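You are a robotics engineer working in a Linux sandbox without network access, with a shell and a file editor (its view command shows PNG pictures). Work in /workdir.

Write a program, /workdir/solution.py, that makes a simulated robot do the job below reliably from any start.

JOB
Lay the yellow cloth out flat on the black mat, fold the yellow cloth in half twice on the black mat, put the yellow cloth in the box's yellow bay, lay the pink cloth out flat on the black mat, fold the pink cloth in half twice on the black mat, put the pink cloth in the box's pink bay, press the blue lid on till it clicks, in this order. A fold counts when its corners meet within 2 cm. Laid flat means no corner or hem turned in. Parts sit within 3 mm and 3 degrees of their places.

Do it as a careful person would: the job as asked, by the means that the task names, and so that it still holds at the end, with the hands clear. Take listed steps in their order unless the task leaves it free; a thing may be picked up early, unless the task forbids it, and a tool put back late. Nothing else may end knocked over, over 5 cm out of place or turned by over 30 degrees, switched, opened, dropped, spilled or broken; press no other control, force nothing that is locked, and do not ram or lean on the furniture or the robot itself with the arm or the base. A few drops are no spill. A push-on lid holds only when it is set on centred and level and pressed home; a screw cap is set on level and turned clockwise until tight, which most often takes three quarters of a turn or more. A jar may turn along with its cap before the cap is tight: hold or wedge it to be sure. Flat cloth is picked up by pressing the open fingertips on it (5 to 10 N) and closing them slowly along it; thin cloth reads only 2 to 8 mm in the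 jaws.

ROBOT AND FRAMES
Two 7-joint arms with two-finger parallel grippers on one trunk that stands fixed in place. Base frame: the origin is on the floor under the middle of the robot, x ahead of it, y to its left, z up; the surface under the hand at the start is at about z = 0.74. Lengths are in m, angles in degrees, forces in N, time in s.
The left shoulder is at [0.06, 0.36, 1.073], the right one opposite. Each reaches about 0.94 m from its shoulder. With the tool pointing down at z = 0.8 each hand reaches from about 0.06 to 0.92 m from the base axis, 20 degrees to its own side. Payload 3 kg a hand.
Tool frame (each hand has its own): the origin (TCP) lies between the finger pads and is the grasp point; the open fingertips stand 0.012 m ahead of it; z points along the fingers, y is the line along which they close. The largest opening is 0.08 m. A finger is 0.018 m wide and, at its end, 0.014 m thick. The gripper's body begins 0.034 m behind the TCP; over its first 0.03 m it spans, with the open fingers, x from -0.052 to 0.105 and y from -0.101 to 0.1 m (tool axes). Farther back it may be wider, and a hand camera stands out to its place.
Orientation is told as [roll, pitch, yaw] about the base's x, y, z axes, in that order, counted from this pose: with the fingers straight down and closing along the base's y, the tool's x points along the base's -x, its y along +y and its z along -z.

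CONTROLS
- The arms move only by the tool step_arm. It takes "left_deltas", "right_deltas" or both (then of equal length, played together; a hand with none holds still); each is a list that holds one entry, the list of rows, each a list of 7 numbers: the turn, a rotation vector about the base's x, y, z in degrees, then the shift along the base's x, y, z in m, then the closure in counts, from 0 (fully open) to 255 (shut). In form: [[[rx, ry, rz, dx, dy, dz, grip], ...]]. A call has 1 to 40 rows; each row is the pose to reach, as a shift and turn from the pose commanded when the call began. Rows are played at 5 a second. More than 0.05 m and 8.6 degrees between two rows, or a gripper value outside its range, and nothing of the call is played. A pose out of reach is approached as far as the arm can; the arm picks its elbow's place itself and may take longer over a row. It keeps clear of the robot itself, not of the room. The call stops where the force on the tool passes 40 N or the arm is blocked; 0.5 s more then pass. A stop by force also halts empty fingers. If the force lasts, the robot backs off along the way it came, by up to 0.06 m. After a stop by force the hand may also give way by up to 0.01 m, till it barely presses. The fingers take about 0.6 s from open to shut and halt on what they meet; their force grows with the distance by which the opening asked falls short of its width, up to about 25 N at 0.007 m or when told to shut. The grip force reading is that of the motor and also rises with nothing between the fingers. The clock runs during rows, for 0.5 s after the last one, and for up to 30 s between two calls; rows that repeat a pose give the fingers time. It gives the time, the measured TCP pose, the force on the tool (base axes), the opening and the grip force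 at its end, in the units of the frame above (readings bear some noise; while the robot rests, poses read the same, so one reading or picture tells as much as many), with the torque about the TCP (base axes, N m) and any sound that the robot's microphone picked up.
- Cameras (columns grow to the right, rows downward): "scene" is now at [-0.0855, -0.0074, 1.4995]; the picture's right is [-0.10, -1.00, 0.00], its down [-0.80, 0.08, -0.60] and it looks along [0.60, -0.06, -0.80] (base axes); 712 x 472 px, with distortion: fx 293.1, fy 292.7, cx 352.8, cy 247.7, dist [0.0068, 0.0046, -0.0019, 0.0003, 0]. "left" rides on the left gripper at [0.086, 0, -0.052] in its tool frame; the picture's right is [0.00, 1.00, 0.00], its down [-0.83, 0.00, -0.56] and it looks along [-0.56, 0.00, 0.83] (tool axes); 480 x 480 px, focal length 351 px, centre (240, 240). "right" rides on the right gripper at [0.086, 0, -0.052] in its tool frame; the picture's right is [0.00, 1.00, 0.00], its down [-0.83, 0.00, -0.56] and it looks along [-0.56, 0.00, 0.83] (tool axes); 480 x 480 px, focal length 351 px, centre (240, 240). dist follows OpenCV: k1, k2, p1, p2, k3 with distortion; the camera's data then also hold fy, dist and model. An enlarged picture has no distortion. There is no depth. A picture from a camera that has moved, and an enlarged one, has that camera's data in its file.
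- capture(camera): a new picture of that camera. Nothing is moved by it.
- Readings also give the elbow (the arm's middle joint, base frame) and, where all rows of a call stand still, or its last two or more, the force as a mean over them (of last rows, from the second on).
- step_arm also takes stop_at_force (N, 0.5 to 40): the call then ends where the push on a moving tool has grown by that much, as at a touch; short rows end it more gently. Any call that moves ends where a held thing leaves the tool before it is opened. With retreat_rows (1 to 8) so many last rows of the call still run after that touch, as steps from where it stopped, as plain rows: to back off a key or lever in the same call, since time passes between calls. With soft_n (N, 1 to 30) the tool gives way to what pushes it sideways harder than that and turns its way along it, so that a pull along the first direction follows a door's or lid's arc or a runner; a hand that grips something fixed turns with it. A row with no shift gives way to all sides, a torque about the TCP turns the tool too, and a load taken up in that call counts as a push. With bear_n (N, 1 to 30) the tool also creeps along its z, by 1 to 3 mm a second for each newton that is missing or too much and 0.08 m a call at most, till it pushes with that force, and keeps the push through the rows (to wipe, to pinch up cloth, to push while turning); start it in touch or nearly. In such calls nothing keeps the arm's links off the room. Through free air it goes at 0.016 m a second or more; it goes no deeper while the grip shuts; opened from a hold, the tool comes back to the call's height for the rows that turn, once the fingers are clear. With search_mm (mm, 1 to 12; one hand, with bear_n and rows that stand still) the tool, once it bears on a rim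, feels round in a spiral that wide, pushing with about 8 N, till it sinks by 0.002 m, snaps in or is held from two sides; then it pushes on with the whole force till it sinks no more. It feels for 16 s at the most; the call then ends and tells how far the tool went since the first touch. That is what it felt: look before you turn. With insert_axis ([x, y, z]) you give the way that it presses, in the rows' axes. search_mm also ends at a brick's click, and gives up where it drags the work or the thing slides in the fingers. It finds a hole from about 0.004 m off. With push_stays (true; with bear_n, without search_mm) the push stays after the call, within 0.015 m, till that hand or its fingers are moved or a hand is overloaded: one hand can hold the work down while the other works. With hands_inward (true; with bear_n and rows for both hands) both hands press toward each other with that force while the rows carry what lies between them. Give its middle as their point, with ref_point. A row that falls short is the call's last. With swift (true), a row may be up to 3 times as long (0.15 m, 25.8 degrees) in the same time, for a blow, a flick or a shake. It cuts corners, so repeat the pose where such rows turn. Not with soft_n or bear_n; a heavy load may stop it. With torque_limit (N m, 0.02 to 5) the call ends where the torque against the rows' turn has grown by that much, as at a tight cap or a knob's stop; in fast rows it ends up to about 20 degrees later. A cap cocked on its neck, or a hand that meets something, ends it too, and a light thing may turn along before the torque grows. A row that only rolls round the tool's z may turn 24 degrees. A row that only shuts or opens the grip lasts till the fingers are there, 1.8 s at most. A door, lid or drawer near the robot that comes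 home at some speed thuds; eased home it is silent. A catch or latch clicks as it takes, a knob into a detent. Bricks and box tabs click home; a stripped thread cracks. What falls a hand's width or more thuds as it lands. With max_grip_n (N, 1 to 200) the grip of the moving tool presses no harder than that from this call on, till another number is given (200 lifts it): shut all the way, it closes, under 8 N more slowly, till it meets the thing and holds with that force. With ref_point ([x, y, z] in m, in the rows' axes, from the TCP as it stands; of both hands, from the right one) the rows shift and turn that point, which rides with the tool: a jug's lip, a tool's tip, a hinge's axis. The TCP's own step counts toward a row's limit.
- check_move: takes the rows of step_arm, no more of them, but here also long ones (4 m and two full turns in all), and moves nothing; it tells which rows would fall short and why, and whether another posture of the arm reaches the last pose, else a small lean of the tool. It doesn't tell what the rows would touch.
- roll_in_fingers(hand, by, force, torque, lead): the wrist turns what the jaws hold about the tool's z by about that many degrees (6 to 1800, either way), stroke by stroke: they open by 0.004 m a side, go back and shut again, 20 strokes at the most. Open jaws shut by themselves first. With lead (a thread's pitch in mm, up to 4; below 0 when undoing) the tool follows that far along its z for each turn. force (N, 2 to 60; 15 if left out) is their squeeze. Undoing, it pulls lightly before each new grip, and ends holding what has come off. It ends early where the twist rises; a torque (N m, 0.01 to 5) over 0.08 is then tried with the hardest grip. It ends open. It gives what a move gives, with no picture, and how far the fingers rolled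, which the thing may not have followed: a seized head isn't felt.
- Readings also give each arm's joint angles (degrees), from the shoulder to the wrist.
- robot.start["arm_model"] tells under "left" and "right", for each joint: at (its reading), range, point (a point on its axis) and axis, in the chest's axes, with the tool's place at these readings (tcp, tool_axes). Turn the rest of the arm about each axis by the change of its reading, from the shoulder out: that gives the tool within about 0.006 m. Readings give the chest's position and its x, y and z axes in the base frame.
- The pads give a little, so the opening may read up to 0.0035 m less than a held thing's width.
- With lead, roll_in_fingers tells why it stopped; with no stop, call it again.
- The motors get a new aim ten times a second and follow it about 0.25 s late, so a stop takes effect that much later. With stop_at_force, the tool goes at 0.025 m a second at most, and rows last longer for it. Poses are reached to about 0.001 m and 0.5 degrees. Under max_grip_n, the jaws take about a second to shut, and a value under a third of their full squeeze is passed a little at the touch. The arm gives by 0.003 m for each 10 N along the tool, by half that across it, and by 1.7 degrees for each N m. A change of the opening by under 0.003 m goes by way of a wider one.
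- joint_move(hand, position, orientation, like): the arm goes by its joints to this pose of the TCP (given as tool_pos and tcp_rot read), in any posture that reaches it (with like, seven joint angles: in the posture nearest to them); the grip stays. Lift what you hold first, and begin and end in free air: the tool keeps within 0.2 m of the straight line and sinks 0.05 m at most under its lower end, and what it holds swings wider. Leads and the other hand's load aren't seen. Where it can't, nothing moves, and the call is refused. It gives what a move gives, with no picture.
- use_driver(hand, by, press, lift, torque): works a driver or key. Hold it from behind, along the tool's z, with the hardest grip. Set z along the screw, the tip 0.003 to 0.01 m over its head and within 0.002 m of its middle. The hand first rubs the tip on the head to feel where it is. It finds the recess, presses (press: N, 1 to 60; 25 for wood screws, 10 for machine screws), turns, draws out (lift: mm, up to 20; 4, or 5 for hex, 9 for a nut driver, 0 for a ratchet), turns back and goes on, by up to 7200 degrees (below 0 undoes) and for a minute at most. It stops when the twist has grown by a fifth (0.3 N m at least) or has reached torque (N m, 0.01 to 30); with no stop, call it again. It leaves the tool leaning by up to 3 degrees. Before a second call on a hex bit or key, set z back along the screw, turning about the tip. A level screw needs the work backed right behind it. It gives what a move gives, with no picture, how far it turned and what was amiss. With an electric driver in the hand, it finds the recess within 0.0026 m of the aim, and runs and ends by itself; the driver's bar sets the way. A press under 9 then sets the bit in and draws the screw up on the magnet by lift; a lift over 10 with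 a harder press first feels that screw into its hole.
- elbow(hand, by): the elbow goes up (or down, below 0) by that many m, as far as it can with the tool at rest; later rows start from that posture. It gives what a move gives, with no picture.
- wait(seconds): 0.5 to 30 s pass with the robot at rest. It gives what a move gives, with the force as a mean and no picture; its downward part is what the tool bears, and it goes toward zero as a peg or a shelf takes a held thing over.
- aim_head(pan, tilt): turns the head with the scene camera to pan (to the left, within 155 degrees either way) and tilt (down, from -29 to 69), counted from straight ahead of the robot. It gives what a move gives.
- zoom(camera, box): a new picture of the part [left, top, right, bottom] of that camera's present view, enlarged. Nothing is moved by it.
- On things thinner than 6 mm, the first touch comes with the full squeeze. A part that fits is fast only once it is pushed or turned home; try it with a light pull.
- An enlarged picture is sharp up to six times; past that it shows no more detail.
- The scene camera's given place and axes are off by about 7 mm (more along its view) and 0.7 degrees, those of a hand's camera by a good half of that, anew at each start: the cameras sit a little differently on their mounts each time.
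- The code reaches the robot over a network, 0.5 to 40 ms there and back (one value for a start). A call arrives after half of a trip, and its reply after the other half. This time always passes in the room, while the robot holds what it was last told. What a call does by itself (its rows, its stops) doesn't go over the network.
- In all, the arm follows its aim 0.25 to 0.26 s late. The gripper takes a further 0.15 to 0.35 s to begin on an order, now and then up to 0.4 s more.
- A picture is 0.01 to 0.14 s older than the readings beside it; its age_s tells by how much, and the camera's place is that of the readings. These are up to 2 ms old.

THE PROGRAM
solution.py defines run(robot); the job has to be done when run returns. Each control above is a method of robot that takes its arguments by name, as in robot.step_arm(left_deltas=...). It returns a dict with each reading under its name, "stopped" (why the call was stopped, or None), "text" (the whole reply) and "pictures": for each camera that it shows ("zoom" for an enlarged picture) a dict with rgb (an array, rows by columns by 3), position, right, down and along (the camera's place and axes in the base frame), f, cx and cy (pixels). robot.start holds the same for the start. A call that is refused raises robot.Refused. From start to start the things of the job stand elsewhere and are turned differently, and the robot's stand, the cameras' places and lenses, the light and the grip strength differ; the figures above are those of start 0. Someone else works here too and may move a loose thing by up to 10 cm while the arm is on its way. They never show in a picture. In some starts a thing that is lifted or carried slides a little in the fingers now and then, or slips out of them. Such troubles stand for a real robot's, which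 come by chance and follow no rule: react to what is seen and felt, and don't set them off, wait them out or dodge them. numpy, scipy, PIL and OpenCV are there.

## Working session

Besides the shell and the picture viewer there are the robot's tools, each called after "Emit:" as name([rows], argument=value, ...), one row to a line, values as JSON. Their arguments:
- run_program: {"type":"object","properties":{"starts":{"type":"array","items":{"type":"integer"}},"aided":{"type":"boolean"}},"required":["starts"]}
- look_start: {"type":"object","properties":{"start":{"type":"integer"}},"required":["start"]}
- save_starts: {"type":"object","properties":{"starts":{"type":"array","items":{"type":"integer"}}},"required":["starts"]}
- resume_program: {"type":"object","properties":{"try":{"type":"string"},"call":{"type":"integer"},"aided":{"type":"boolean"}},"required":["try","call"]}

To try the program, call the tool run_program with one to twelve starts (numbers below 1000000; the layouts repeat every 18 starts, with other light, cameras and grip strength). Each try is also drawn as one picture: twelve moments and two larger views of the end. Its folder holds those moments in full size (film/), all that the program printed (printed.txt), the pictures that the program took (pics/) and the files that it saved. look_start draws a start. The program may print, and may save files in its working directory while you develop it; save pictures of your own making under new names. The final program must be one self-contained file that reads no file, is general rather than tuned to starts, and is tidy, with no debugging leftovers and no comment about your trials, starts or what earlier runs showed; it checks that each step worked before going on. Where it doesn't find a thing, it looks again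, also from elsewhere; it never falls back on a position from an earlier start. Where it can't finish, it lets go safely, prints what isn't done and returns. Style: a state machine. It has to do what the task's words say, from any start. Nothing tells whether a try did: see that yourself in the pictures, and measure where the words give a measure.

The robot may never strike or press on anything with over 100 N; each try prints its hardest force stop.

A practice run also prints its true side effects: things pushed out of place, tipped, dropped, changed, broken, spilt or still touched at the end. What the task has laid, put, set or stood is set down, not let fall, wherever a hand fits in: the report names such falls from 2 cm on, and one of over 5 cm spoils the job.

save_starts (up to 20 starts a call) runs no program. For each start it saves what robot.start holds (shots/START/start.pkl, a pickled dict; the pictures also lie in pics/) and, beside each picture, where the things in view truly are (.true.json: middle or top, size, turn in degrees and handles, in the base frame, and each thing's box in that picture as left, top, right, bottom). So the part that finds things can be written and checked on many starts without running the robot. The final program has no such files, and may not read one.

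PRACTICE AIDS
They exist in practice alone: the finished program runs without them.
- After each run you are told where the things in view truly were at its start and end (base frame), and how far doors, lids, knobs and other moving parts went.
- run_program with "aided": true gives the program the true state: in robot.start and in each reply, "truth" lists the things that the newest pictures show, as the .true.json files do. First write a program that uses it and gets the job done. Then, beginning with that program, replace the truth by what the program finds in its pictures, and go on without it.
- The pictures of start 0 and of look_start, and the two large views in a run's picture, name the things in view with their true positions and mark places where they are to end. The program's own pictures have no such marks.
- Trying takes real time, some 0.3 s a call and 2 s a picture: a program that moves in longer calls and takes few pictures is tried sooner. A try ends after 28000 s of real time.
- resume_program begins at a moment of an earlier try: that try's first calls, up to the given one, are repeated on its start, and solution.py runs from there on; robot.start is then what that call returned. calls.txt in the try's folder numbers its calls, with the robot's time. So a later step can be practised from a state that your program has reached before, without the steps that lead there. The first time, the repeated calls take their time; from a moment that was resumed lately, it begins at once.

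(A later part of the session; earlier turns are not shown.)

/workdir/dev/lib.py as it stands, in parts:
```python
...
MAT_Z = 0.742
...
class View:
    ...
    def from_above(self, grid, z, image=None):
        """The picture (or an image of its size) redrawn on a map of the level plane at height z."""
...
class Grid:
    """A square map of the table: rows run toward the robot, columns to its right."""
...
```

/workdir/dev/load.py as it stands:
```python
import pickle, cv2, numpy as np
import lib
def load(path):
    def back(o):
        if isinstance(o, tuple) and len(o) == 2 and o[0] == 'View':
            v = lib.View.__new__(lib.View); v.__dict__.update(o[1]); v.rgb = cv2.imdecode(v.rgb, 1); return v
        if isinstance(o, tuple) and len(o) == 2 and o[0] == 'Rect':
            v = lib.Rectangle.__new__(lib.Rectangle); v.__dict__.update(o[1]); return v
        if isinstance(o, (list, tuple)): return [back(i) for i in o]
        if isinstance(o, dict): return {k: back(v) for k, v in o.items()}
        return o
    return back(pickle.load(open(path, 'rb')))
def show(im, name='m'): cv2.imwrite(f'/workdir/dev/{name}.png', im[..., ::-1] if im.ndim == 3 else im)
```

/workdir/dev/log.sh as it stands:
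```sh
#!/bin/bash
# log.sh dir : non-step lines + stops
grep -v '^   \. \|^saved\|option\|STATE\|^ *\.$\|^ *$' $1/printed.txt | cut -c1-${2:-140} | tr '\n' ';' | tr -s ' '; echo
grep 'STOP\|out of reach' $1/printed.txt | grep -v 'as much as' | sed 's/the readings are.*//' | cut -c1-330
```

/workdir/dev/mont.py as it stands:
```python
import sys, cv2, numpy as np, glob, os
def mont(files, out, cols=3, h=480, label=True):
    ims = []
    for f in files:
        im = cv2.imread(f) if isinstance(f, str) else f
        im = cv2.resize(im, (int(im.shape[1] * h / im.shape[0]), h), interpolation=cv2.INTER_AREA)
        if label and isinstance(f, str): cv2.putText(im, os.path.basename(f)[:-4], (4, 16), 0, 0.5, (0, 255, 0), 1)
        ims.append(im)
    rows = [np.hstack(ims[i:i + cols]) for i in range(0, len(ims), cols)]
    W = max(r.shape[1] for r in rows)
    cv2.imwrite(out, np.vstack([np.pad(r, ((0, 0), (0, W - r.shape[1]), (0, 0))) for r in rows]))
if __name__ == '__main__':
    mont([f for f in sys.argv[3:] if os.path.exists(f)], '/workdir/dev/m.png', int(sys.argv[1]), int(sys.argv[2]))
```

```bash
cd /workdir/dev; for k in 0 1; do ./log.sh ../runs/024_start$k; done; python3 mont.py 5 400 ../runs/024_start0/*_sight.jpg x x ../runs/024_start1/*_sight.jpg; ls ../runs/024_start0
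```

```text
calib mat [ 0.4451 0.0197 -0.0077 0.3103] rms 0.23 [100, 100, 100, 100, 100] [-6.4, -5.9, -3.5, 18.2, 9.1, 19.2, -0.8, -2.8, 1.2, -5.4, 0.; area 0.0152 [0.123 0.224] 0 fill 0.552 [37, 16, 22, 72] [0.0, 0.02, 0.0, 0.01] t 12;CYCLE 0 drag;widths [0.0112];MISHAP a pose was out of reach; area 0.0238 [0.132 0.251] -10 fill 0.719 [11, 48, 57, 32] [0.58, 0.0, 0.52, 0.0] t 40;CYCLE 1 spread;widths [0.0032, 0.005];span 0.2313; area 0.0314 [0.237 0.222] 37 fill 0.596 [3, 1, 27, 175] [0.06, 0.96, 0.62, 0.02] t 71;CYCLE 2 spread;widths [0.0027, 0.0035];span 0.1998; area 0.0566 [0.255 0.255] -1 fill 0.87 [1, 15, 49, 6] [0.97, 0.96, 0.32, 0.94] t 103;CYCLE 3 spread;widths [0.0027, 0.0099];MISHAP stopped in row 4 (right hand): the held thing left the tool; the commanded pose ; area 0.0197 [0.202 0.143] 15 fill 0.68 [35, 7, 56, 25] [0.02, 0.15, 0.38, 0.64] t 129;CYCLE 4 drag;widths [0.0025]; area 0.0282 [0.333 0.135] 37 fill 0.627 [75, 120, 15, 43] [0.97, 0.02, 0.02, 0.01] t 156;CYCLE 5 spread;widths [0.0, 0.0175];widths [0.0026];span 0.3062; area 0.0281 [0.157 0.336] 4 fill 0.534 [16, 141, 140, 15] [0.01, 0.01, 0.87, 0.05] t 194;CYCLE 6 spread;widths [0.0039, 0.0107];span 0.1817;MISHAP the cloth slipped from a hand; area 0.0254 [0.264 0.125] -27 fill 0.77 [46, 5, 61, 5] [0.17, 0.05, 0.02, 0.12] t 229;CYCLE 7 spread;widths [0.004, 0.0092];span 0.2693; area 0.0218 [0.117 0.316] 3 fill 0.592 [59, 41, 52, 61] [0.26, 0.07, 0.0, 0.24] t 262;
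   . t=27.6 r48 L [0.451, 0.416, 1.078] [0, 0, 0] F[0, 0, 1] w0.0799 g0 R [0.373, 0.313, 0.943] [0, 0, -9] F[0, 0, 0] w0.0081 g11 {'swift': True}  right hand out of reach, approached as far as the arm can: row 4 (row 4: the arm would meet the other arm; short by 0.046 m and 0.0 degrees)
MISHAP a pose was out of reach
   . t=29.6 r50 L [0.451, 0.416, 1.077] [0, 0, 0] F[1, 0, 0] w0.0799 g0 R [0.373, 0.313, 0.943] [0, 0, -9] F[-1, 1, 0] w0.0081 g11   right hand out of reach, approached as far as the arm can: row 1 (row 1: the arm would meet the other arm; short by 0.029 m and 0.0 degrees)
   . t=30.4 r51 L [0.451, 0.416, 1.077] [0, 0, 0] F[0, 0, 1] w0.0799 g0 R [0.373, 0.313, 0.943] [0, 0, -9] F[-1, 0, 0] w0.0081 g11   right hand out of reach, approached as far as the arm can: row 1 (row 1: the arm would meet the other arm; short by 0.027 m and 0.0 degrees)
   . t=31.1 r53 L [0.45, 0.416, 1.077] [0, 0, 0] F[0, -1, -1] w0.0799 g0 R [0.376, 0.31, 0.945] [0, 0, -9] F[-1, 0, 0] w0.0081 g11   right hand out of reach, approached as far as the arm can: row 1 (row 1: the arm would meet the other arm; short by 0.039 m and 0.0 degrees)
   . t=31.8 r54 L [0.45, 0.416, 1.077] [0, 0, 0] F[1, 0, 0] w0.0799 g0 R [0.376, 0.31, 0.945] [0, 0, -9] F[-1, 1, -1] w0.0081 g11   right hand out of reach, approached as far as the arm can: row 1 (row 1: the arm would meet the other arm; short by 0.048 m and 0.0 degrees)
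   . t=67.6 r144 L [0.53, 0.139, 0.754] [0, 0, -95] F[0, 0, -1] w0.0483 g0 R [0.531, -0.098, 0.76] [0, 0, 85] F[-1, -1, 1] w0.0480 g0 {'bear_n': 3} STOP:stopped in row 4 (left hand): the force on the tool passed its limit at 40 N (
   . t=118.0 r253 L [0.536, 0.12, 0.831] [1, 0, -92] F[-2, -1, 4] w0.0026 g10 R [0.532, -0.111, 0.829] [0, 0, 88] F[-2, 1, 4] w0.0017 g0  STOP:stopped in row 4 (right hand): the held thing left the tool; the commanded pose is now the measured one
   . t=166.9 r358 L [0.564, 0.122, 0.756] [0, 0, -135] F[0, 0, 1] w0.0284 g1 R [0.358, -0.075, 0.754] [0, 0, 44] F[-1, -2, 4] w0.0439 g0 {'bear_n': 5, 'max_grip_n': 9} STOP:stopped in row 1 (right hand): the force on the tool passed its limit at 40 N (
   . t=168.8 r362 L [0.564, 0.122, 0.757] [0, 0, -136] F[0, 0, 0] w0.0000 g0 R [0.359, -0.075, 0.755] [0, 0, 45] F[-1, 0, 0] w0.0291 g0 {'bear_n': 5, 'max_grip_n': 9} STOP:stopped in row 1 (right hand): the force on the tool passed its limit at 40 N (
calib mat [0.544 0.0705 0.0055 0.3082] rms 0.24 [100, 100, 100, 100, 100] [3.6, -2.0, -4.7, 4.9, -10.3, -3.1, 0.4, 2.8, 4.3, -3.6, -2.6, 6.; area 0.0175 [0.239 0.117] 14 fill 0.626 [16, 31, 59, 93] [0.92, 0.03, 0.09, 0.05] t 12;CYCLE 0 drag;widths [0.0029]; area 0.0241 [0.338 0.132] 37 fill 0.54 [7, 25, 77, 115] [0.08, 0.94, 0.15, 0.83] t 37;CYCLE 1 spread;widths [0.0034, 0.0];MISHAP stopped in row 1 (right hand): the held thing left the tool; the commanded pose ; area 0.0232 [0.332 0.126] 40 fill 0.554 [16, 33, 76, 106] [0.03, 0.96, 0.29, 0.03] t 60;CYCLE 2 spread;widths [0.0029, 0.0073];span 0.2004; area 0.0308 [0.18 0.273] 0 fill 0.625 [9, 86, 77, 13] [0.0, 0.01, 0.34, 0.16] t 86;CYCLE 3 spread;widths [0.0, 0.0055];widths [0.0031];span 0.1714; area 0.0527 [0.252 0.24 ] -3 fill 0.869 [5, 8, 45, 31] [0.97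, 0.95, 0.02, 0.02] t 128;CYCLE 4 spread;widths [0.0027, 0.0028];span 0.2422; area 0.0583 [0.256 0.255] 1 fill 0.895 [32, 11, 9, 2] [0.1, 0.73, 0.92, 0.95] t 165;CYCLE 5 spread;widths [0.0028, 0.0024];span 0.234; area 0.0569 [0.244 0.254] -1 fill 0.918 [5, 17, 16, 3] [0.83, 0.58, 0.54, 0.95] t 194;CYCLE 6 spread;widths [0.003, 0.0026];span 0.2376; area 0.0587 [0.258 0.254] 0 fill 0.897 [45, 5, 6, 4] [0.06, 0.7, 0.95, 0.92] t 222;CYCLE 7 spread;widths [0.0057, 0.0025];span 0.2364; area 0.062 [0.255 0.256] 2 fill 0.949 [7, 4, 5, 2] [0.89, 0.6, 0.95, 0.96] t 257;
   . t=46.9 r83 L [0.628, 0.172, 0.754] [0, 0, -152] F[1, 0, 1] w0.0553 g0 R [0.54, -0.003, 0.759] [0, 0, 68] F[0, 0, 2] w0.0437 g0 {'bear_n': 5} STOP:stopped in row 3 (left hand): the force on the tool passed its limit at 40 N (
   . t=53.4 r103 L [0.628, 0.171, 0.754] [0, 0, -152] F[0, 1, 0] w0.0034 g16 R [0.542, -0.004, 0.787] [0, 0, 69] F[1, 0, 0] w0.0000 g32  STOP:stopped in row 1 (right hand): the held thing left the tool; the commanded pose is now the measured one
01_sight.jpg
01_sight.pkl
02_sight.jpg
02_sight.pkl
03_sight.jpg
03_sight.pkl
04_sight.jpg
04_sight.pkl
05_sight.jpg
05_sight.pkl
06_sight.jpg
06_sight.pkl
07_sight.jpg
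07_sight.pkl
08_sight.jpg
08_sight.pkl
09_sight.jpg
09_sight.pkl
calls.txt
film
film.png
pics
printed.txt
solution.py
```

View /workdir/dev/m.png

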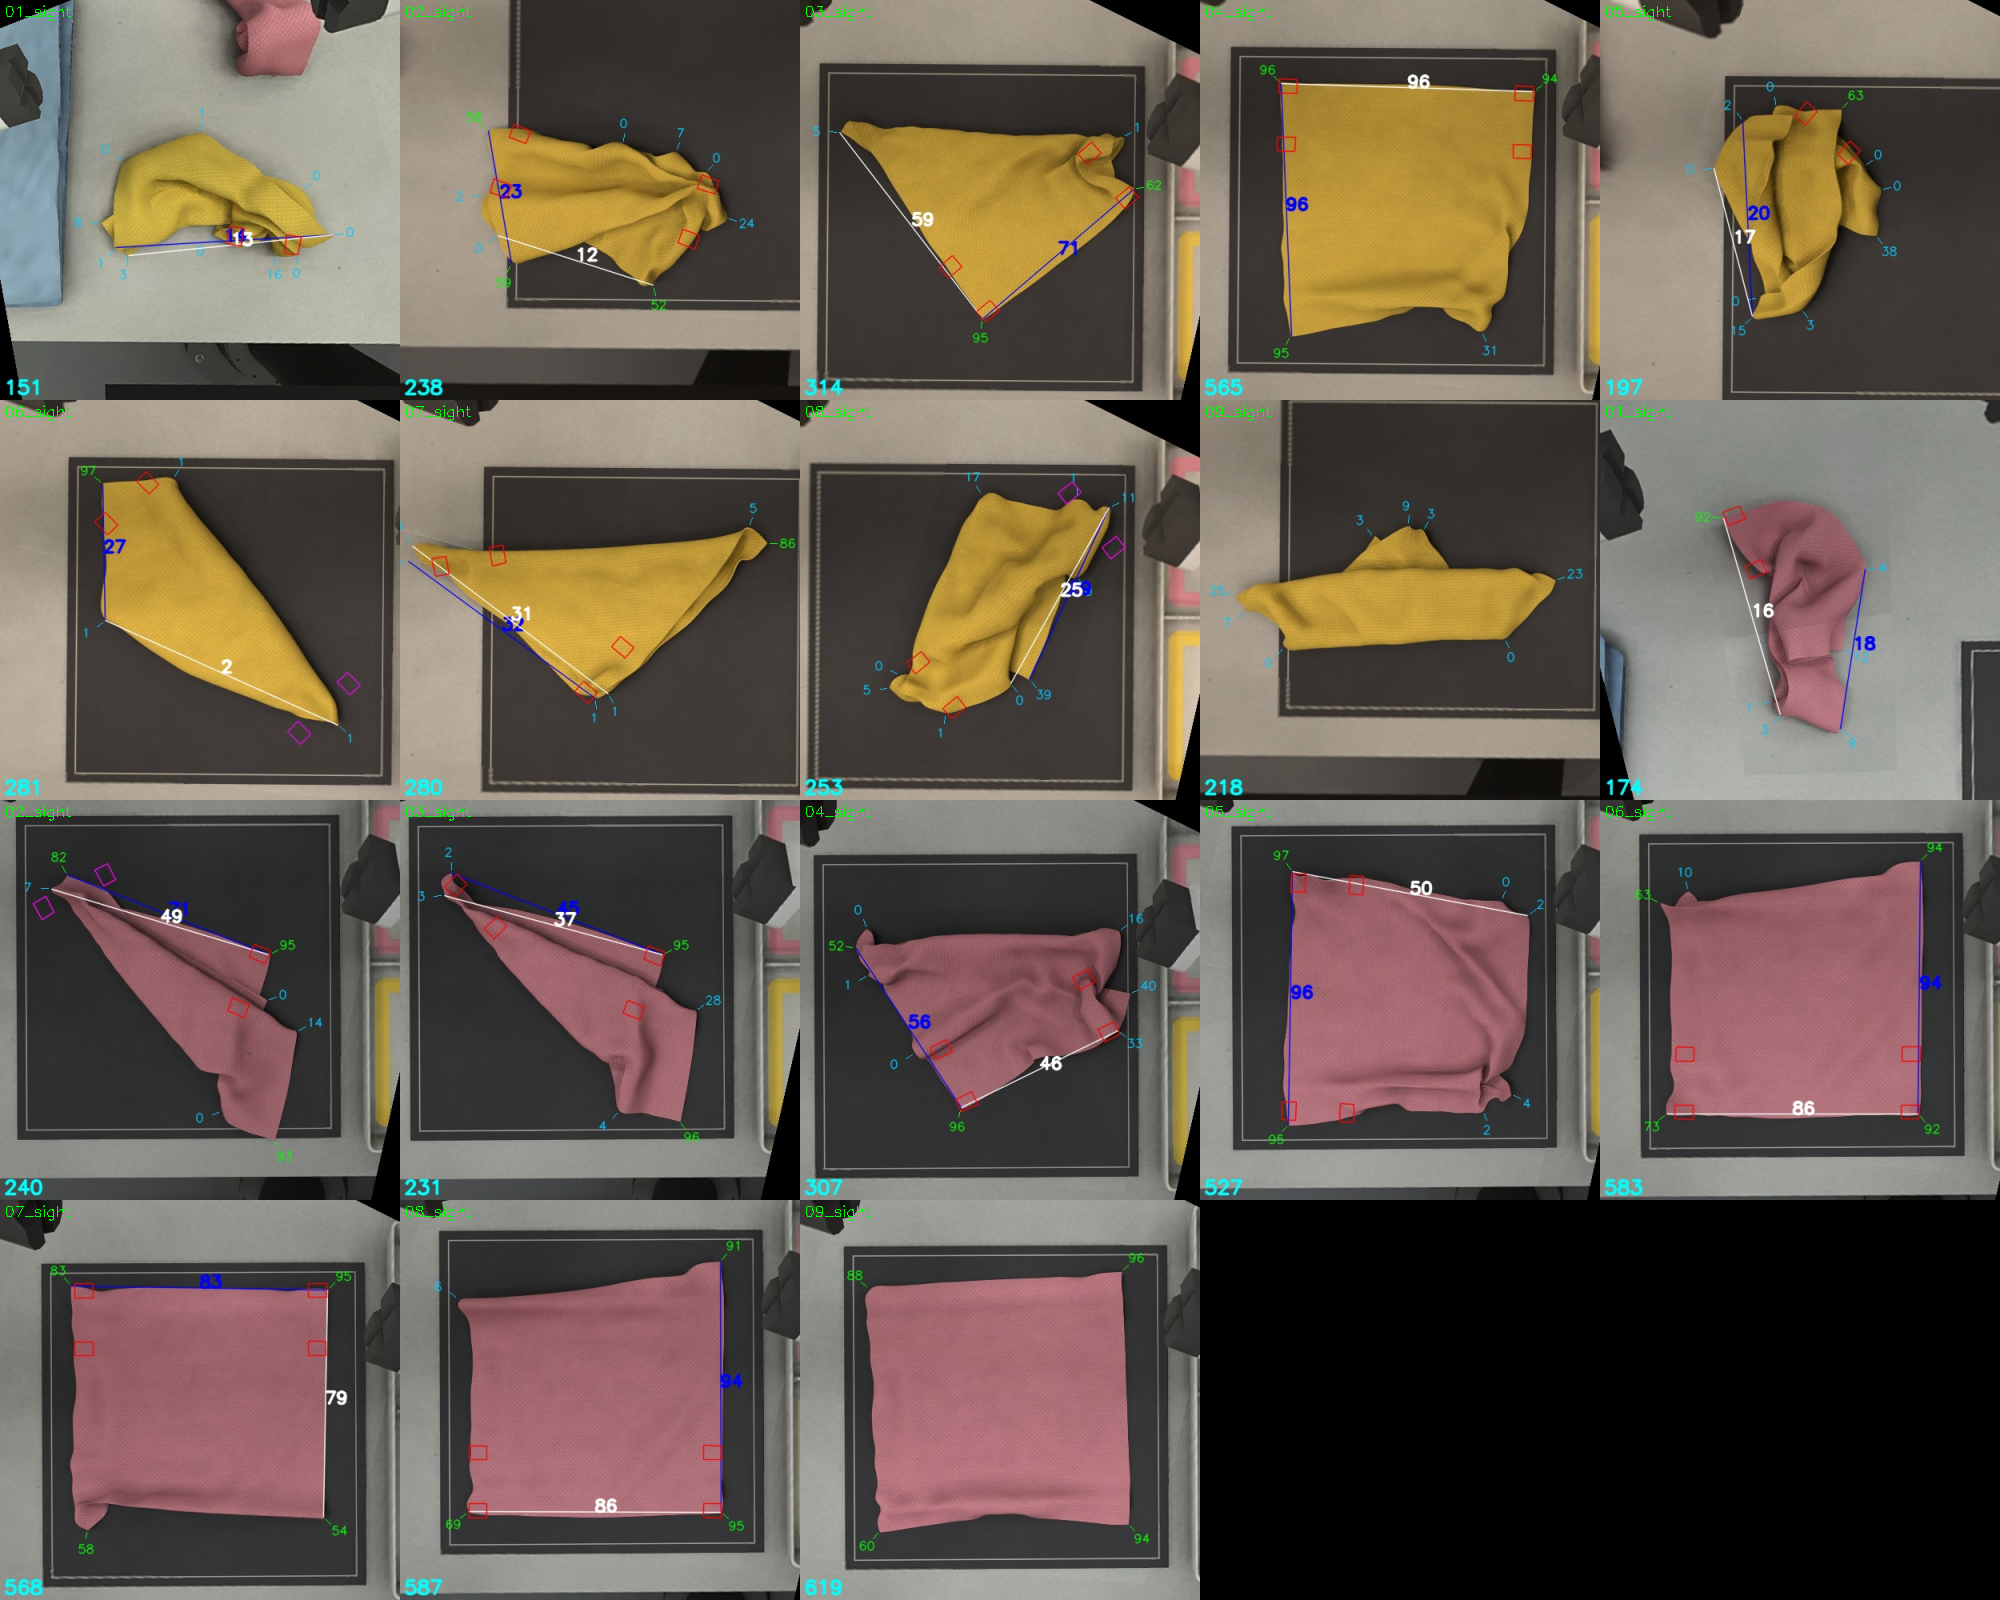

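```bash
cd /workdir/dev; sed -n '/CYCLE 4/,/CYCLE 7/p' ../runs/024_start1/printed.txt | cut -c1-230 | grep -v option; python3 - <<'E'
from load import *
from lib import *
from mont import mont
ims=[]
for k in (6,7,8,9):
    d=load('../runs/024_start1/%02d_sight.pkl'%k)
    g=Grid(d['mat'].centre,0.15,0.0003)
    ims.append(d['views'][0].from_above(g,MAT_Z+0.003)[...,::-1].copy())
mont(ims,'m.png',2,900)
E
```

```text
CYCLE 4 spread
   . t=137.4 r287 L [0.442, 0.161, 0.863] [0, 0, -2] F[0, 0, 0] w0.0487 g0 R [0.632, 0.095, 0.863] [0, 0, 148] F[0, 0, 0] w0.0447 g0 {'swift': True} 
   . t=139.0 r289 L [0.418, 0.145, 0.829] [0, 0, -2] F[0, 0, -1] w0.0457 g0 R [0.645, 0.134, 0.828] [0, 0, 178] F[0, 0, 1] w0.0447 g0 {'swift': True} 
   . t=140.9 r291 L [0.417, 0.144, 0.758] [0, 0, -2] F[1, 0, 0] w0.0441 g0 R [0.646, 0.134, 0.758] [0, 0, 178] F[0, 0, 0] w0.0435 g0  
   . t=142.0 r293 L [0.417, 0.144, 0.756] [0, 0, -2] F[-1, -1, 4] w0.0441 g0 R [0.647, 0.134, 0.756] [0, 0, 178] F[-1, -2, 5] w0.0434 g0 {'bear_n': 5} 
   . t=147.4 r305 L [0.418, 0.144, 0.756] [0, 0, -2] F[0, -2, 7] w0.0027 g10 R [0.647, 0.135, 0.756] [0, 0, 178] F[-2, -1, 6] w0.0028 g9 {'bear_n': 5, 'max_grip_n': 9} 
widths [0.0027, 0.0028]
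   . t=151.9 r318 L [0.354, 0.182, 1.022] [0, 0, -89] F[0, 0, -1] w0.0027 g10 R [0.353, -0.044, 1.02] [0, 0, 90] F[0, 0, 0] w0.0028 g10  
   . t=153.2 r321 L [0.354, 0.192, 1.022] [0, 0, -89] F[0, -2, -1] w0.0027 g10 R [0.354, -0.054, 1.02] [0, 0, 90] F[0, 1, 0] w0.0028 g10 {'stop_at_force': 1.5} STOP:stopped in row 2 (left hand): the force on the tool changed by as
span 0.2422
   . t=156.4 r330 L [0.612, 0.197, 0.759] [0, 0, -90] F[0, 0, 3] w0.0027 g10 R [0.615, -0.043, 0.761] [0, 0, 91] F[0, 0, 0] w0.0028 g10  
   . t=157.5 r333 L [0.611, 0.196, 0.758] [0, 0, -90] F[0, 0, 3] w0.0027 g10 R [0.615, -0.043, 0.757] [0, 0, 91] F[0, 0, 0] w0.0028 g10 {'bear_n': 4} 
   . t=158.6 r336 L [0.611, 0.196, 0.757] [0, 0, -90] F[-1, 0, 3] w0.0027 g9 R [0.615, -0.043, 0.756] [0, 0, 91] F[-1, 0, 3] w0.0028 g10 {'bear_n': 4} 
   . t=160.0 r339 L [0.611, 0.197, 0.757] [0, 0, -90] F[0, 0, 0] w0.0478 g0 R [0.616, -0.043, 0.756] [0, 0, 91] F[1, 0, 3] w0.0480 g0 {'bear_n': 4} 
   . t=161.3 r342 L [0.639, 0.2, 0.756] [0, 0, -90] F[-3, 1, 5] w0.0484 g1 R [0.642, -0.046, 0.756] [0, 0, 91] F[-3, 1, 4] w0.0483 g0 {'bear_n': 3} 
   . t=163.1 r345 L [0.639, 0.202, 0.836] [0, 0, -90] F[0, 1, 0] w0.0480 g0 R [0.644, -0.045, 0.835] [0, 0, 91] F[0, 0, 0] w0.0484 g0  
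   . t=165.4 r347 L [0.568, 0.189, 1.036] [-24, 33, 0] F[0, 0, 0] w0.0798 g0 R [0.566, -0.048, 1.035] [25, 33, 0] F[0, 0, 0] w0.0800 g0 {'swift': True} 
saved 06_sight real 354
   area 0.0583 [0.256 0.255] 1 fill 0.895 [32, 11, 9, 2] [0.1, 0.73, 0.92, 0.95] t 165
CYCLE 5 spread
   . t=172.1 r361 L [0.456, 0.186, 0.829] [0, 0, -91] F[0, 0, 1] w0.0499 g0 R [0.455, -0.041, 0.83] [0, 0, 89] F[0, 0, -1] w0.0561 g0 {'swift': True} 
   . t=173.4 r363 L [0.456, 0.186, 0.759] [0, 0, -91] F[1, 0, -1] w0.0442 g0 R [0.455, -0.041, 0.757] [0, 0, 89] F[0, 0, 0] w0.0442 g0  
   . t=174.6 r366 L [0.456, 0.186, 0.756] [0, 0, -91] F[1, 1, 4] w0.0442 g0 R [0.455, -0.041, 0.756] [0, 0, 89] F[-7, -7, 22] w0.0442 g0 {'bear_n': 5} 
   . t=178.4 r376 L [0.456, 0.185, 0.756] [0, 0, -91] F[-4, 2, 13] w0.0028 g6 R [0.455, -0.041, 0.756] [0, 0, 89] F[-2, -1, 6] w0.0024 g33 {'bear_n': 5, 'max_grip_n': 9} 
widths [0.0028, 0.0024]
   . t=182.1 r387 L [0.732, 0.182, 1.023] [0, 0, -91] F[0, 0, 0] w0.0027 g5 R [0.736, -0.039, 1.022] [0, 0, 89] F[0, 0, 1] w0.0025 g10  
   . t=183.4 r390 L [0.732, 0.19, 1.021] [0, 0, -91] F[0, -1, 0] w0.0027 g6 R [0.735, -0.047, 1.022] [0, 0, 89] F[-1, 0, 0] w0.0025 g10 {'stop_at_force': 1.5} STOP:stopped in row 2 (left hand): the force on the tool changed by as 
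span 0.234
   . t=185.9 r399 L [0.475, 0.19, 0.763] [0, 0, -90] F[3, 0, 4] w0.0027 g6 R [0.472, -0.044, 0.764] [0, 0, 90] F[-1, 0, 13] w0.0026 g10  
   . t=187.0 r402 L [0.475, 0.19, 0.759] [0, 0, -90] F[1, -2, 2] w0.0027 g6 R [0.472, -0.045, 0.765] [0, 0, 90] F[-1, 1, 2] w0.0026 g10 {'bear_n': 4} 
   . t=188.3 r405 L [0.474, 0.19, 0.759] [0, 0, -90] F[-2, 0, 4] w0.0473 g0 R [0.473, -0.046, 0.764] [0, 0, 90] F[0, 0, 0] w0.0479 g0 {'bear_n': 4} 
   . t=189.6 r407 L [0.447, 0.193, 0.756] [0, 0, -90] F[1, 1, 1] w0.0478 g0 R [0.445, -0.049, 0.759] [0, 0, 90] F[0, -1, -1] w0.0479 g0 {'bear_n': 3} 
   . t=190.8 r409 L [0.446, 0.194, 0.836] [0, 0, -90] F[0, 0, 1] w0.0476 g0 R [0.444, -0.049, 0.839] [0, 0, 90] F[0, 1, 0] w0.0479 g0  
   . t=193.9 r410 L [0.564, 0.19, 1.034] [-25, 33, 0] F[-1, 1, 0] w0.0795 g0 R [0.567, -0.048, 1.034] [25, 33, 0] F[0, 0, 0] w0.0799 g0 {'swift': True} 
saved 07_sight real 416
   area 0.0569 [0.244 0.254] -1 fill 0.918 [5, 17, 16, 3] [0.83, 0.58, 0.54, 0.95] t 194
CYCLE 6 spread
   . t=199.8 r421 L [0.647, 0.188, 0.83] [0, 0, -90] F[0, 0, 0] w0.0561 g0 R [0.648, -0.044, 0.829] [0, 0, 90] F[0, 0, 0] w0.0546 g0 {'swift': True} 
   . t=201.7 r424 L [0.647, 0.188, 0.76] [0, 0, -90] F[0, -1, 0] w0.0443 g0 R [0.648, -0.045, 0.758] [0, 0, 90] F[0, 0, -1] w0.0444 g0  
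   . t=202.8 r425 L [0.647, 0.188, 0.756] [0, 0, -90] F[-1, 2, 5] w0.0443 g0 R [0.649, -0.045, 0.756] [0, 0, 90] F[-2, -1, 4] w0.0444 g0 {'bear_n': 5} 
   . t=207.6 r435 L [0.647, 0.188, 0.756] [0, 0, -90] F[-3, -1, 5] w0.0030 g10 R [0.648, -0.044, 0.756] [0, 0, 90] F[-1, 1, 3] w0.0026 g10 {'bear_n': 5, 'max_grip_n': 9} 
widths [0.003, 0.0026]
   . t=211.2 r444 L [0.353, 0.183, 1.022] [0, 0, -90] F[0, 0, -1] w0.0030 g9 R [0.355, -0.046, 1.023] [0, 0, 90] F[0, 0, 0] w0.0026 g10  
   . t=212.3 r447 L [0.355, 0.189, 1.022] [0, 0, -90] F[0, -1, 0] w0.0030 g9 R [0.354, -0.052, 1.023] [0, 0, 90] F[1, 1, 0] w0.0026 g10 {'stop_at_force': 1.5} STOP:stopped in row 2 (left hand): the force on the tool changed by as 
span 0.2376
   . t=214.8 r455 L [0.615, 0.194, 0.764] [0, 0, -90] F[3, -1, 11] w0.0030 g10 R [0.617, -0.045, 0.758] [0, 0, 90] F[0, 1, 1] w0.0026 g10  
   . t=215.9 r458 L [0.613, 0.195, 0.766] [0, 0, -90] F[0, 0, 5] w0.0030 g9 R [0.617, -0.045, 0.756] [0, 0, 90] F[0, -1, 4] w0.0026 g10 {'bear_n': 4} 
   . t=217.6 r462 L [0.612, 0.195, 0.763] [0, 0, -90] F[-1, 0, 0] w0.0480 g0 R [0.617, -0.044, 0.756] [0, 0, 90] F[-3, -1, 5] w0.0473 g0 {'bear_n': 4} 
   . t=218.9 r465 L [0.641, 0.198, 0.758] [0, 0, -90] F[0, 0, 0] w0.0480 g0 R [0.645, -0.048, 0.756] [0, 0, 90] F[-2, 1, 4] w0.0476 g0 {'bear_n': 3} 
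   . t=220.2 r468 L [0.64, 0.198, 0.838] [0, 0, -90] F[0, 0, 0] w0.0480 g0 R [0.644, -0.048, 0.835] [0, 0, 90] F[0, 0, 1] w0.0476 g0  
   . t=222.5 r470 L [0.566, 0.187, 1.036] [-24, 33, 0] F[0, 1, 0] w0.0796 g0 R [0.567, -0.048, 1.034] [25, 33, 0] F[1, 0, 0] w0.0796 g0 {'swift': True} 
saved 08_sight real 476
   area 0.0587 [0.258 0.254] 0 fill 0.897 [45, 5, 6, 4] [0.06, 0.7, 0.95, 0.92] t 222
CYCLE 7 spread
```

View /workdir/dev/m.png

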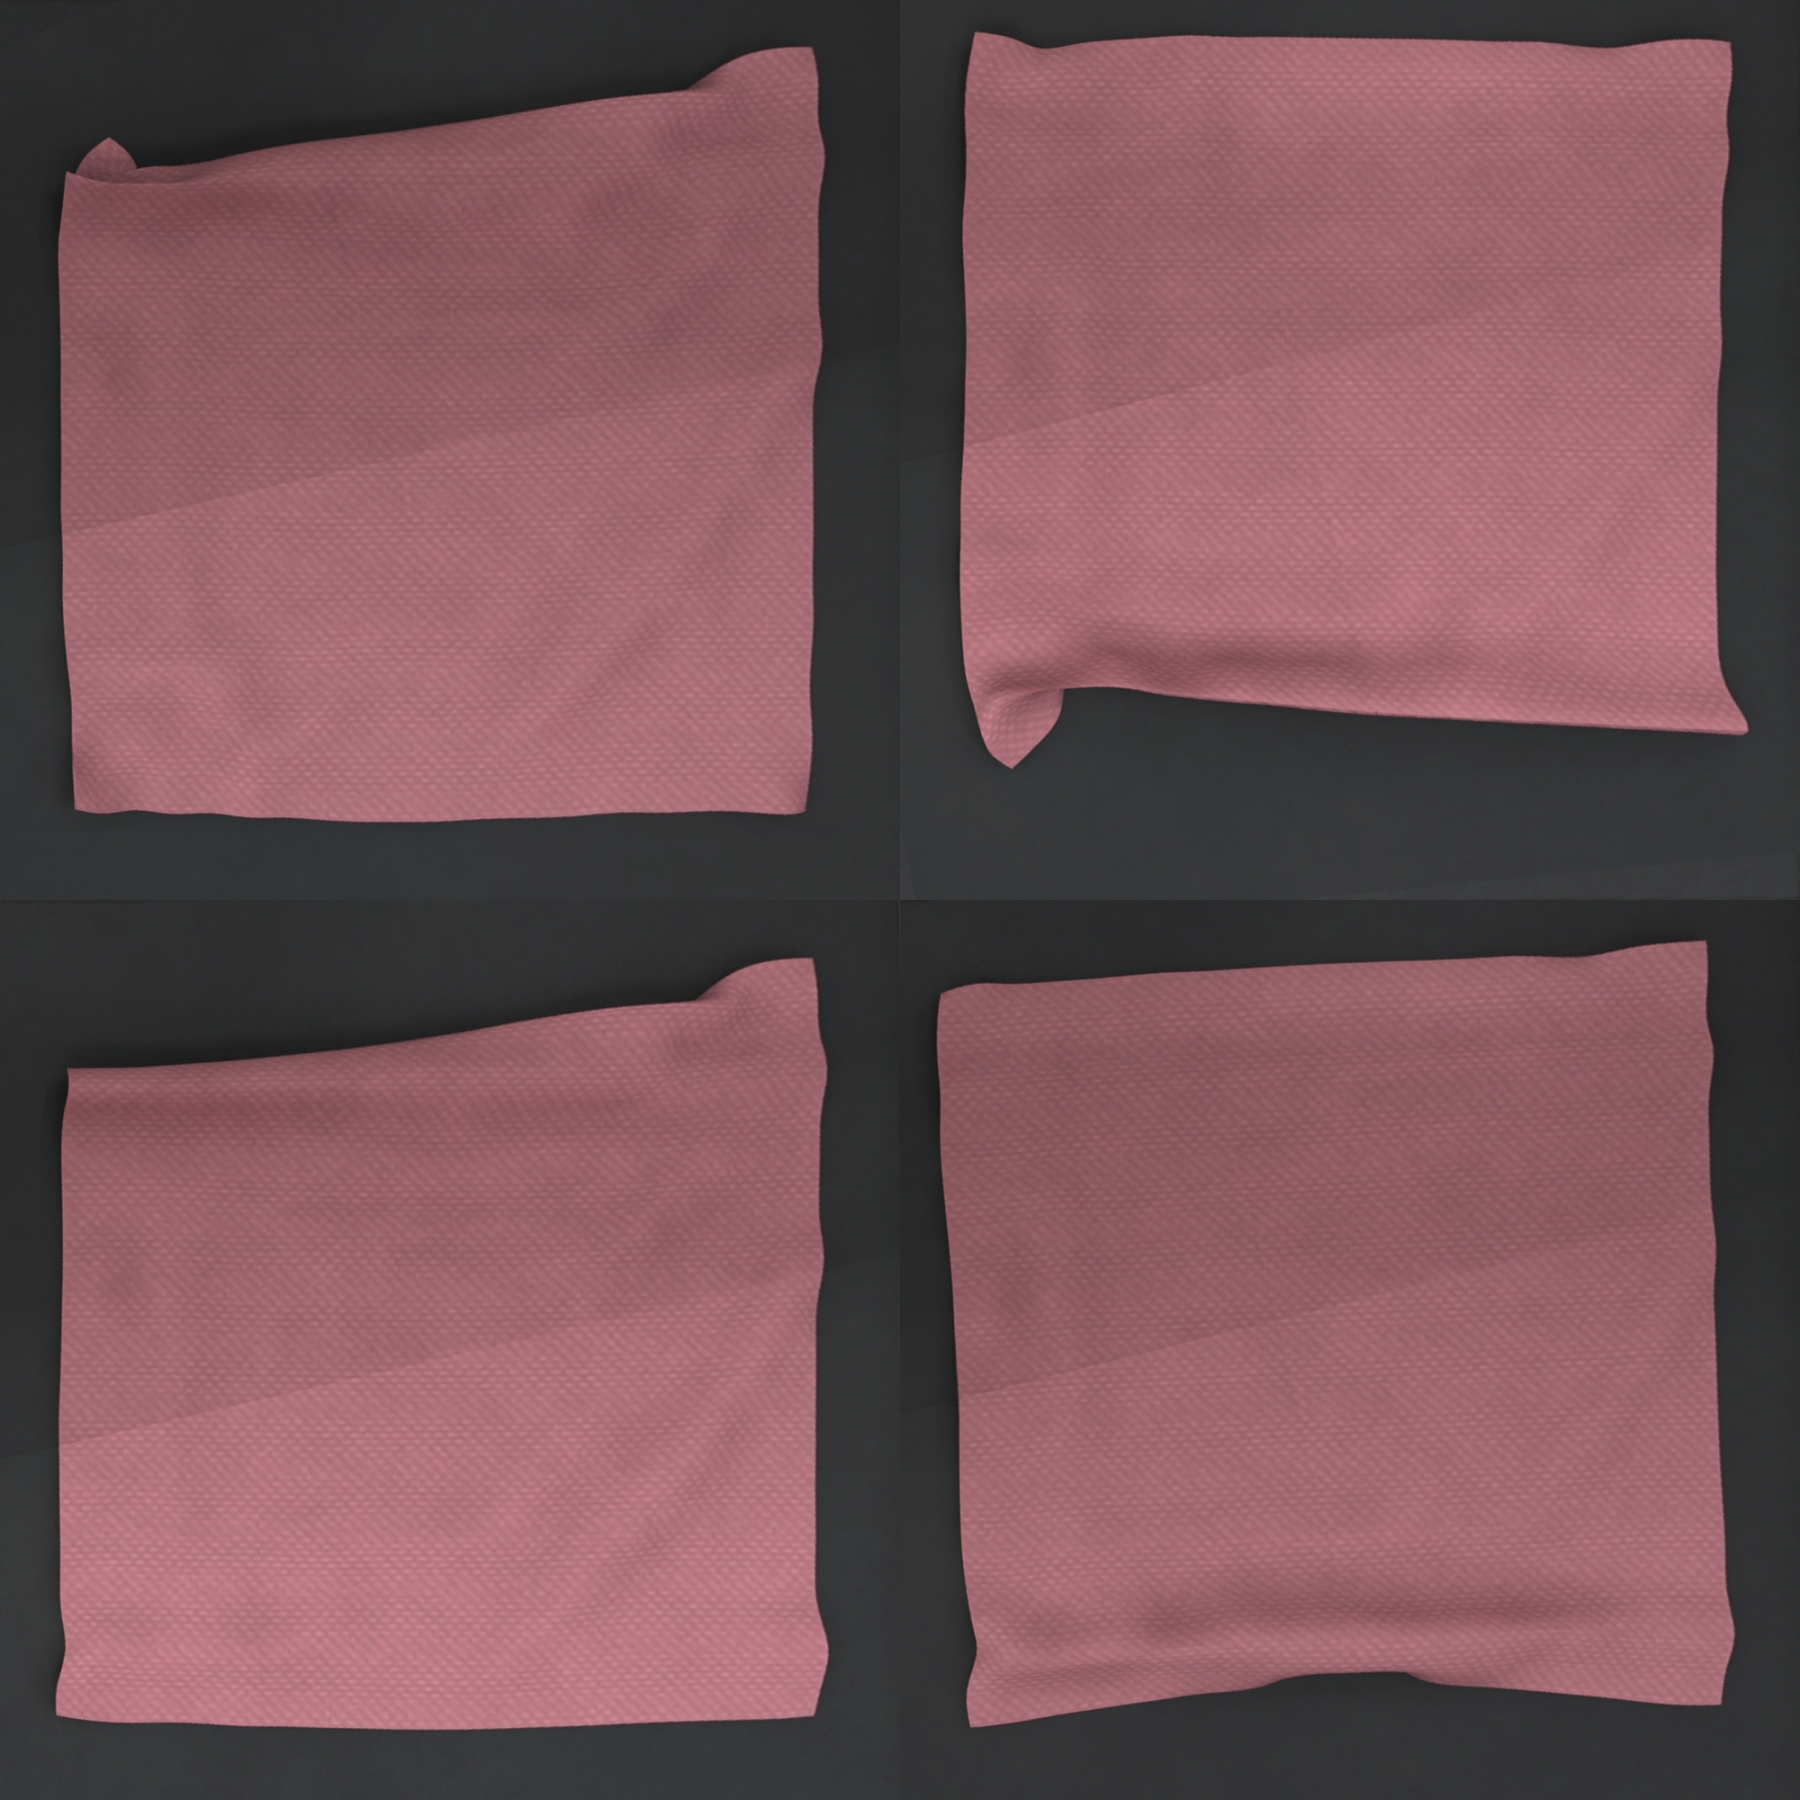

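```bash
cd /workdir/dev; sed -n '/CYCLE 3/,/CYCLE 4/p;/CYCLE 6/,/CYCLE 7/p' ../runs/024_start0/printed.txt | cut -c1-250 | grep -v option; cat old/e16.py old/e17.py; grep STATE ../runs/024_start1/printed.txt; grep -n "" ../runs/024_start1/calls.txt | sed -n '108,132p' | cut -c1-100
```

```text
CYCLE 3 spread
   . t=109.2 r233 L [0.539, 0.122, 0.829] [0, 0, -92] F[0, 0, 0] w0.0526 g0 R [0.531, -0.112, 0.829] [0, 0, 88] F[0, -1, 0] w0.0560 g0 {'swift': True} 
   . t=110.5 r235 L [0.54, 0.123, 0.758] [0, 0, -92] F[0, 0, 1] w0.0438 g0 R [0.532, -0.113, 0.759] [0, 0, 88] F[0, 0, 0] w0.0441 g0  
   . t=111.6 r237 L [0.54, 0.123, 0.756] [0, 0, -92] F[-2, 1, 6] w0.0437 g0 R [0.532, -0.113, 0.756] [0, 0, 88] F[-4, -2, 11] w0.0441 g0 {'bear_n': 5} 
   . t=116.7 r250 L [0.541, 0.123, 0.756] [0, 0, -92] F[1, 1, 5] w0.0027 g11 R [0.532, -0.113, 0.756] [0, 0, 88] F[0, 1, 5] w0.0099 g10 {'bear_n': 5, 'max_grip_n': 9} 
widths [0.0027, 0.0099]
   . t=118.0 r253 L [0.536, 0.12, 0.831] [1, 0, -92] F[-2, -1, 4] w0.0026 g10 R [0.532, -0.111, 0.829] [0, 0, 88] F[-2, 1, 4] w0.0017 g0  STOP:stopped in row 4 (right hand): the held thing left the tool; the commanded pose is now the measured one
MISHAP stopped in row 4 (right hand): the held thing left the tool; the commanded pose 
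   . t=119.3 r257 L [0.538, 0.122, 0.996] [0, 0, -92] F[0, 0, -1] w0.0026 g11 R [0.532, -0.111, 0.997] [0, 0, 88] F[1, -1, -1] w0.0000 g20  
   . t=121.0 r261 L [0.58, 0.143, 0.996] [0, 0, -92] F[0, 0, 0] w0.0026 g10 R [0.574, -0.09, 0.998] [0, 0, 88] F[0, 0, 0] w0.0000 g19  
   . t=123.9 r267 L [0.368, 0.133, 0.758] [0, 0, -92] F[-1, 0, 1] w0.0026 g11 R [0.365, -0.102, 0.755] [0, 0, 88] F[0, 0, 0] w0.0000 g20  
   . t=125.0 r271 L [0.368, 0.133, 0.757] [0, 0, -92] F[-1, 1, 0] w0.0356 g0 R [0.364, -0.101, 0.756] [0, 0, 88] F[0, -1, 0] w0.0362 g0  
   . t=126.3 r273 L [0.37, 0.133, 0.855] [0, 0, -92] F[0, 0, 0] w0.0355 g0 R [0.366, -0.098, 0.853] [0, 0, 88] F[0, 0, 1] w0.0362 g0  
   . t=128.6 r275 L [0.491, 0.139, 1.029] [-25, 37, 0] F[-1, 0, 0] w0.0800 g0 R [0.486, -0.098, 1.03] [25, 37, 0] F[0, -1, 1] w0.0797 g0 {'swift': True} 
saved 05_sight real 279
   area 0.0197 [0.202 0.143] 15 fill 0.68 [35, 7, 56, 25] [0.02, 0.15, 0.38, 0.64] t 129
CYCLE 4 drag
CYCLE 6 spread
   . t=200.6 r440 L [0.533, 0.238, 0.914] [-2, 3, -154] F[0, 0, 0] w0.0461 g1 R [0.395, -0.007, 0.911] [2, 3, 46] F[-1, 0, 0] w0.0441 g0 {'swift': True} 
   . t=201.7 r441 L [0.517, 0.193, 0.833] [0, 0, -169] F[0, -1, 0] w0.0440 g0 R [0.405, 0.06, 0.83] [0, 0, 51] F[-1, 1, 2] w0.0441 g0 {'swift': True} 
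   . t=203.2 r443 L [0.516, 0.192, 0.763] [0, 0, -169] F[-1, -1, 0] w0.0440 g0 R [0.406, 0.058, 0.759] [0, 0, 51] F[1, 0, 1] w0.0441 g0  
   . t=204.3 r445 L [0.516, 0.192, 0.757] [0, 0, -169] F[0, 1, 1] w0.0440 g0 R [0.407, 0.058, 0.757] [0, 0, 51] F[-1, -3, 7] w0.0441 g0 {'bear_n': 5} 
   . t=205.5 r448 L [0.516, 0.192, 0.756] [0, 0, -169] F[-1, 2, 6] w0.0437 g0 R [0.407, 0.058, 0.757] [0, 0, 51] F[-1, -1, 5] w0.0441 g0 {'bear_n': 5} 
   . t=209.4 r460 L [0.516, 0.192, 0.756] [0, 0, -169] F[0, 0, 4] w0.0039 g7 R [0.407, 0.059, 0.757] [0, 0, 51] F[0, -2, 5] w0.0107 g7 {'bear_n': 5, 'max_grip_n': 9} 
widths [0.0039, 0.0107]
   . t=212.9 r469 L [0.636, 0.106, 1.022] [0, 0, -131] F[0, -1, -1] w0.0033 g10 R [0.635, -0.064, 1.024] [0, 0, 89] F[0, 1, -1] w0.0106 g7  
   . t=214.1 r472 L [0.636, 0.114, 1.022] [0, 0, -131] F[0, 0, 0] w0.0033 g10 R [0.635, -0.071, 1.023] [0, 0, 89] F[0, 1, 1] w0.0000 g0 {'stop_at_force': 1.5} STOP:stopped in row 2 (right hand): the force on the tool changed by as much as was asked; 
span 0.1817
MISHAP the cloth slipped from a hand
   . t=218.2 r481 L [0.636, 0.114, 1.022] [0, 0, -131] F[0, 1, 0] w0.0033 g9 R [0.45, -0.427, 1.079] [0, 0, 0] F[0, 0, 0] w0.0000 g0  
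   . t=219.7 r485 L [0.637, 0.112, 1.021] [0, 0, -131] F[-2, 0, 0] w0.0033 g10 R [0.45, -0.427, 1.079] [0, 0, 0] F[0, 0, 0] w0.0000 g0  
   . t=221.2 r489 L [0.543, -0.07, 1.019] [0, 0, -131] F[0, 0, 0] w0.0033 g10 R [0.45, -0.427, 1.079] [0, 0, 0] F[0, 1, 0] w0.0000 g0  
   . t=223.4 r494 L [0.387, 0.071, 0.766] [0, 0, -131] F[-2, 1, 8] w0.0033 g11 R [0.45, -0.427, 1.079] [0, 0, 0] F[0, -1, 0] w0.0000 g0  
   . t=225.3 r499 L [0.386, 0.071, 0.766] [0, 0, -131] F[-1, 1, 0] w0.0358 g0 R [0.45, -0.427, 1.079] [0, 0, 0] F[0, 0, 0] w0.0358 g0  
   . t=226.5 r501 L [0.384, 0.072, 0.858] [0, 0, -131] F[0, 0, 0] w0.0358 g0 R [0.451, -0.427, 1.079] [0, 0, 0] F[1, 0, 0] w0.0358 g0  
   . t=229.2 r503 L [0.488, 0.136, 1.031] [-24, 37, 0] F[0, 0, -1] w0.0800 g0 R [0.484, -0.103, 1.031] [25, 36, 0] F[0, 0, 0] w0.0797 g0 {'swift': True} 
saved 08_sight real 508
   area 0.0254 [0.264 0.125] -27 fill 0.77 [46, 5, 61, 5] [0.17, 0.05, 0.02, 0.12] t 229
CYCLE 7 spread
def lever(w, h):
    y = tool_axes(w.arms.aim[h])[:2, 1]
    f = w.arms.force(h)[2]
    return -float(np.array(w.arms.reply[h + "_moment"])[:2] @ perp(y)) / max(f, 1)

def own(w, h, n):
    _W[0] += 1
    cv2.imwrite("w_%02d%s.jpg" % (_W[0], n), w.eyes.zoom(h, [130, 170, 350, 390]).rgb[..., ::-1])

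def ptrial(w, poses, gap, push, mode, pics=True):
    arms = w.arms
    for h in poses: arms.gap[h] = gap
    arms.move({h: [p + [0, 0, dz, 0, 0, 0] for dz in (0.02, 0.01, 0.004)] for h, p in poses.items()})
    w.touch_down(poses, push)
    t0 = arms.reply["time_s"]
    print("TRIAL", gap, push, mode, [(round(lever(w, h) * 1000), round(float(arms.force(h)[2]), 1), round(float(arms.aim[h][2]), 4)) for h in poses])
    if pics: own(w, "right", "a")
    if mode == "steps":
        gaps = list(np.linspace(gap, 0, round(gap / 0.006) + 1)[1:])
    else:
        gaps = [0.0]
    ok = arms.play({h: [arms.aim[h]] * len(gaps) for h in poses}, {h: gaps for h in poses}, bear_n=push)
    print("  ->", ok, [arms.width(h) for h in poses], [arms.reply[h + "_grip_force"] for h in poses], round(arms.reply["time_s"] - t0, 1))
    if pics: own(w, "right", "b")
    arms.play({h: [arms.aim[h]] for h in poses}, {h: [gap] for h in poses}, bear_n=push)
    arms.move({h: arms.shifted(h, dz=0.02) for h in poses})

def run(robot):
    w = Work(robot); w.restore(STATE); w.wholes = {}; arms = w.arms
    s = w.look("yellow"); r = report(s); cs = corners_of(s, r)
    for gap, inset, push, mode in ((0.03, 0.03, 6, "steps"), (0.03, 0.03, 10, "steps"), (0.03, 0.03, 10, "one"), (0.04, 0.035, 6, "one"), (0.04, 0.035, 10, "steps"), (0.04, 0.035, 10, "one")):
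        poses = w.plan_pair(cs[1], cs[2], s, inset)[1]
        if arms.aim["left"][2] > 0.9: arms.travel({h: p + [0, 0, 0.07, 0, 0, 0] for h, p in poses.items()})
        ptrial(w, poses, gap, push, mode)
    s = w.look("yellow"); r = report(s)
def run(robot):
    w = Work(robot); w.restore(STATE); w.wholes = {}; arms = w.arms
    s = w.look("yellow"); r = report(s); cs = corners_of(s, r)
    for shut in (0.0025, 0.0019, 0.0013, 0.0006):
        arms.set_gap({h: 0.04 for h in HANDS}); arms.set_gap({h: shut for h in HANDS}); print("EMPTY", shut); grip(w)
    ends = sorted(midline(s, r, 1), key=lambda p: -p[1])
    poses = facing((ends[0] + ends[1]) / 2, wrap(heading(ends[0] - ends[1]) - 90), dist(*ends) - 0.03, PINCH_Z)
    arms.gap = {h: 0.044 for h in HANDS}
    arms.travel({h: p + [0, 0, 0.05, 0, 0, 0] for h, p in poses.items()})
    for shut, opt in ((0.0025, {}), (0.0019, {}), (0.0013, {}), (0.0006, {}), (0.0013, dict(max_grip_n=6)), (0.0, dict(max_grip_n=6)), (0.0, dict(max_grip_n=10))):
        arms.move({h: [p + [0, 0, dz, 0, 0, 0] for dz in (0.012, 0.004)] for h, p in poses.items()})
        w.touch_down(HANDS, 5); print("CLOTH", shut, opt, round(arms.reply["time_s"], 1))
        arms.play({h: [arms.aim[h]] for h in poses}, {h: [shut] for h in poses}, bear_n=5, **opt); grip(w)
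        arms.move({h: arms.shifted(h, dz=0.04) for h in HANDS}); grip(w)
        for h in HANDS: own(w, h, "a")
        arms.move({h: arms.shifted(h, dz=-0.037) for h in HANDS}); w.touch_down(HANDS, 4)
        arms.play({h: [arms.aim[h]] for h in HANDS}, {h: [0.044] for h in HANDS}, bear_n=4)
        arms.move({h: arms.shifted(h, dz=0.02) for h in HANDS})
    s = w.look("yellow"); r = report(s)
STATE {'error': {'scene': [0.00363, -0.00203, -0.00473, 0.00492, -0.01028, -0.00313], 'left': [0.00041, 0.00279, 0.00433, -0.00357, -0.00256, 0.0067], 'right': [-0.00196, 0.0035, -0.00182, -0.00126, 0.0037, -0.00985]}, 'mat': [0.544, 0.0705, 0.31]}
108:108 137.4 s step_arm
109:109 139.0 s step_arm
110:110 140.9 s step_arm
111:111 142.0 s step_arm
112:112 147.4 s step_arm
113:113 151.9 s step_arm
114:114 153.2 s step_arm
115:115 156.4 s step_arm
116:116 157.5 s step_arm
117:117 158.6 s step_arm
118:118 160.0 s step_arm
119:119 161.3 s step_arm
120:120 163.1 s step_arm
121:121 165.4 s step_arm
122:122 165.4 s capture
123:123 165.5 s zoom
124:124 165.6 s zoom
125:125 165.6 s zoom
126:126 165.7 s zoom
127:127 165.7 s capture
128:128 165.8 s zoom
129:129 165.8 s zoom
130:130 165.9 s zoom
131:131 165.9 s zoom
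132:132 172.1 s step_arm
```

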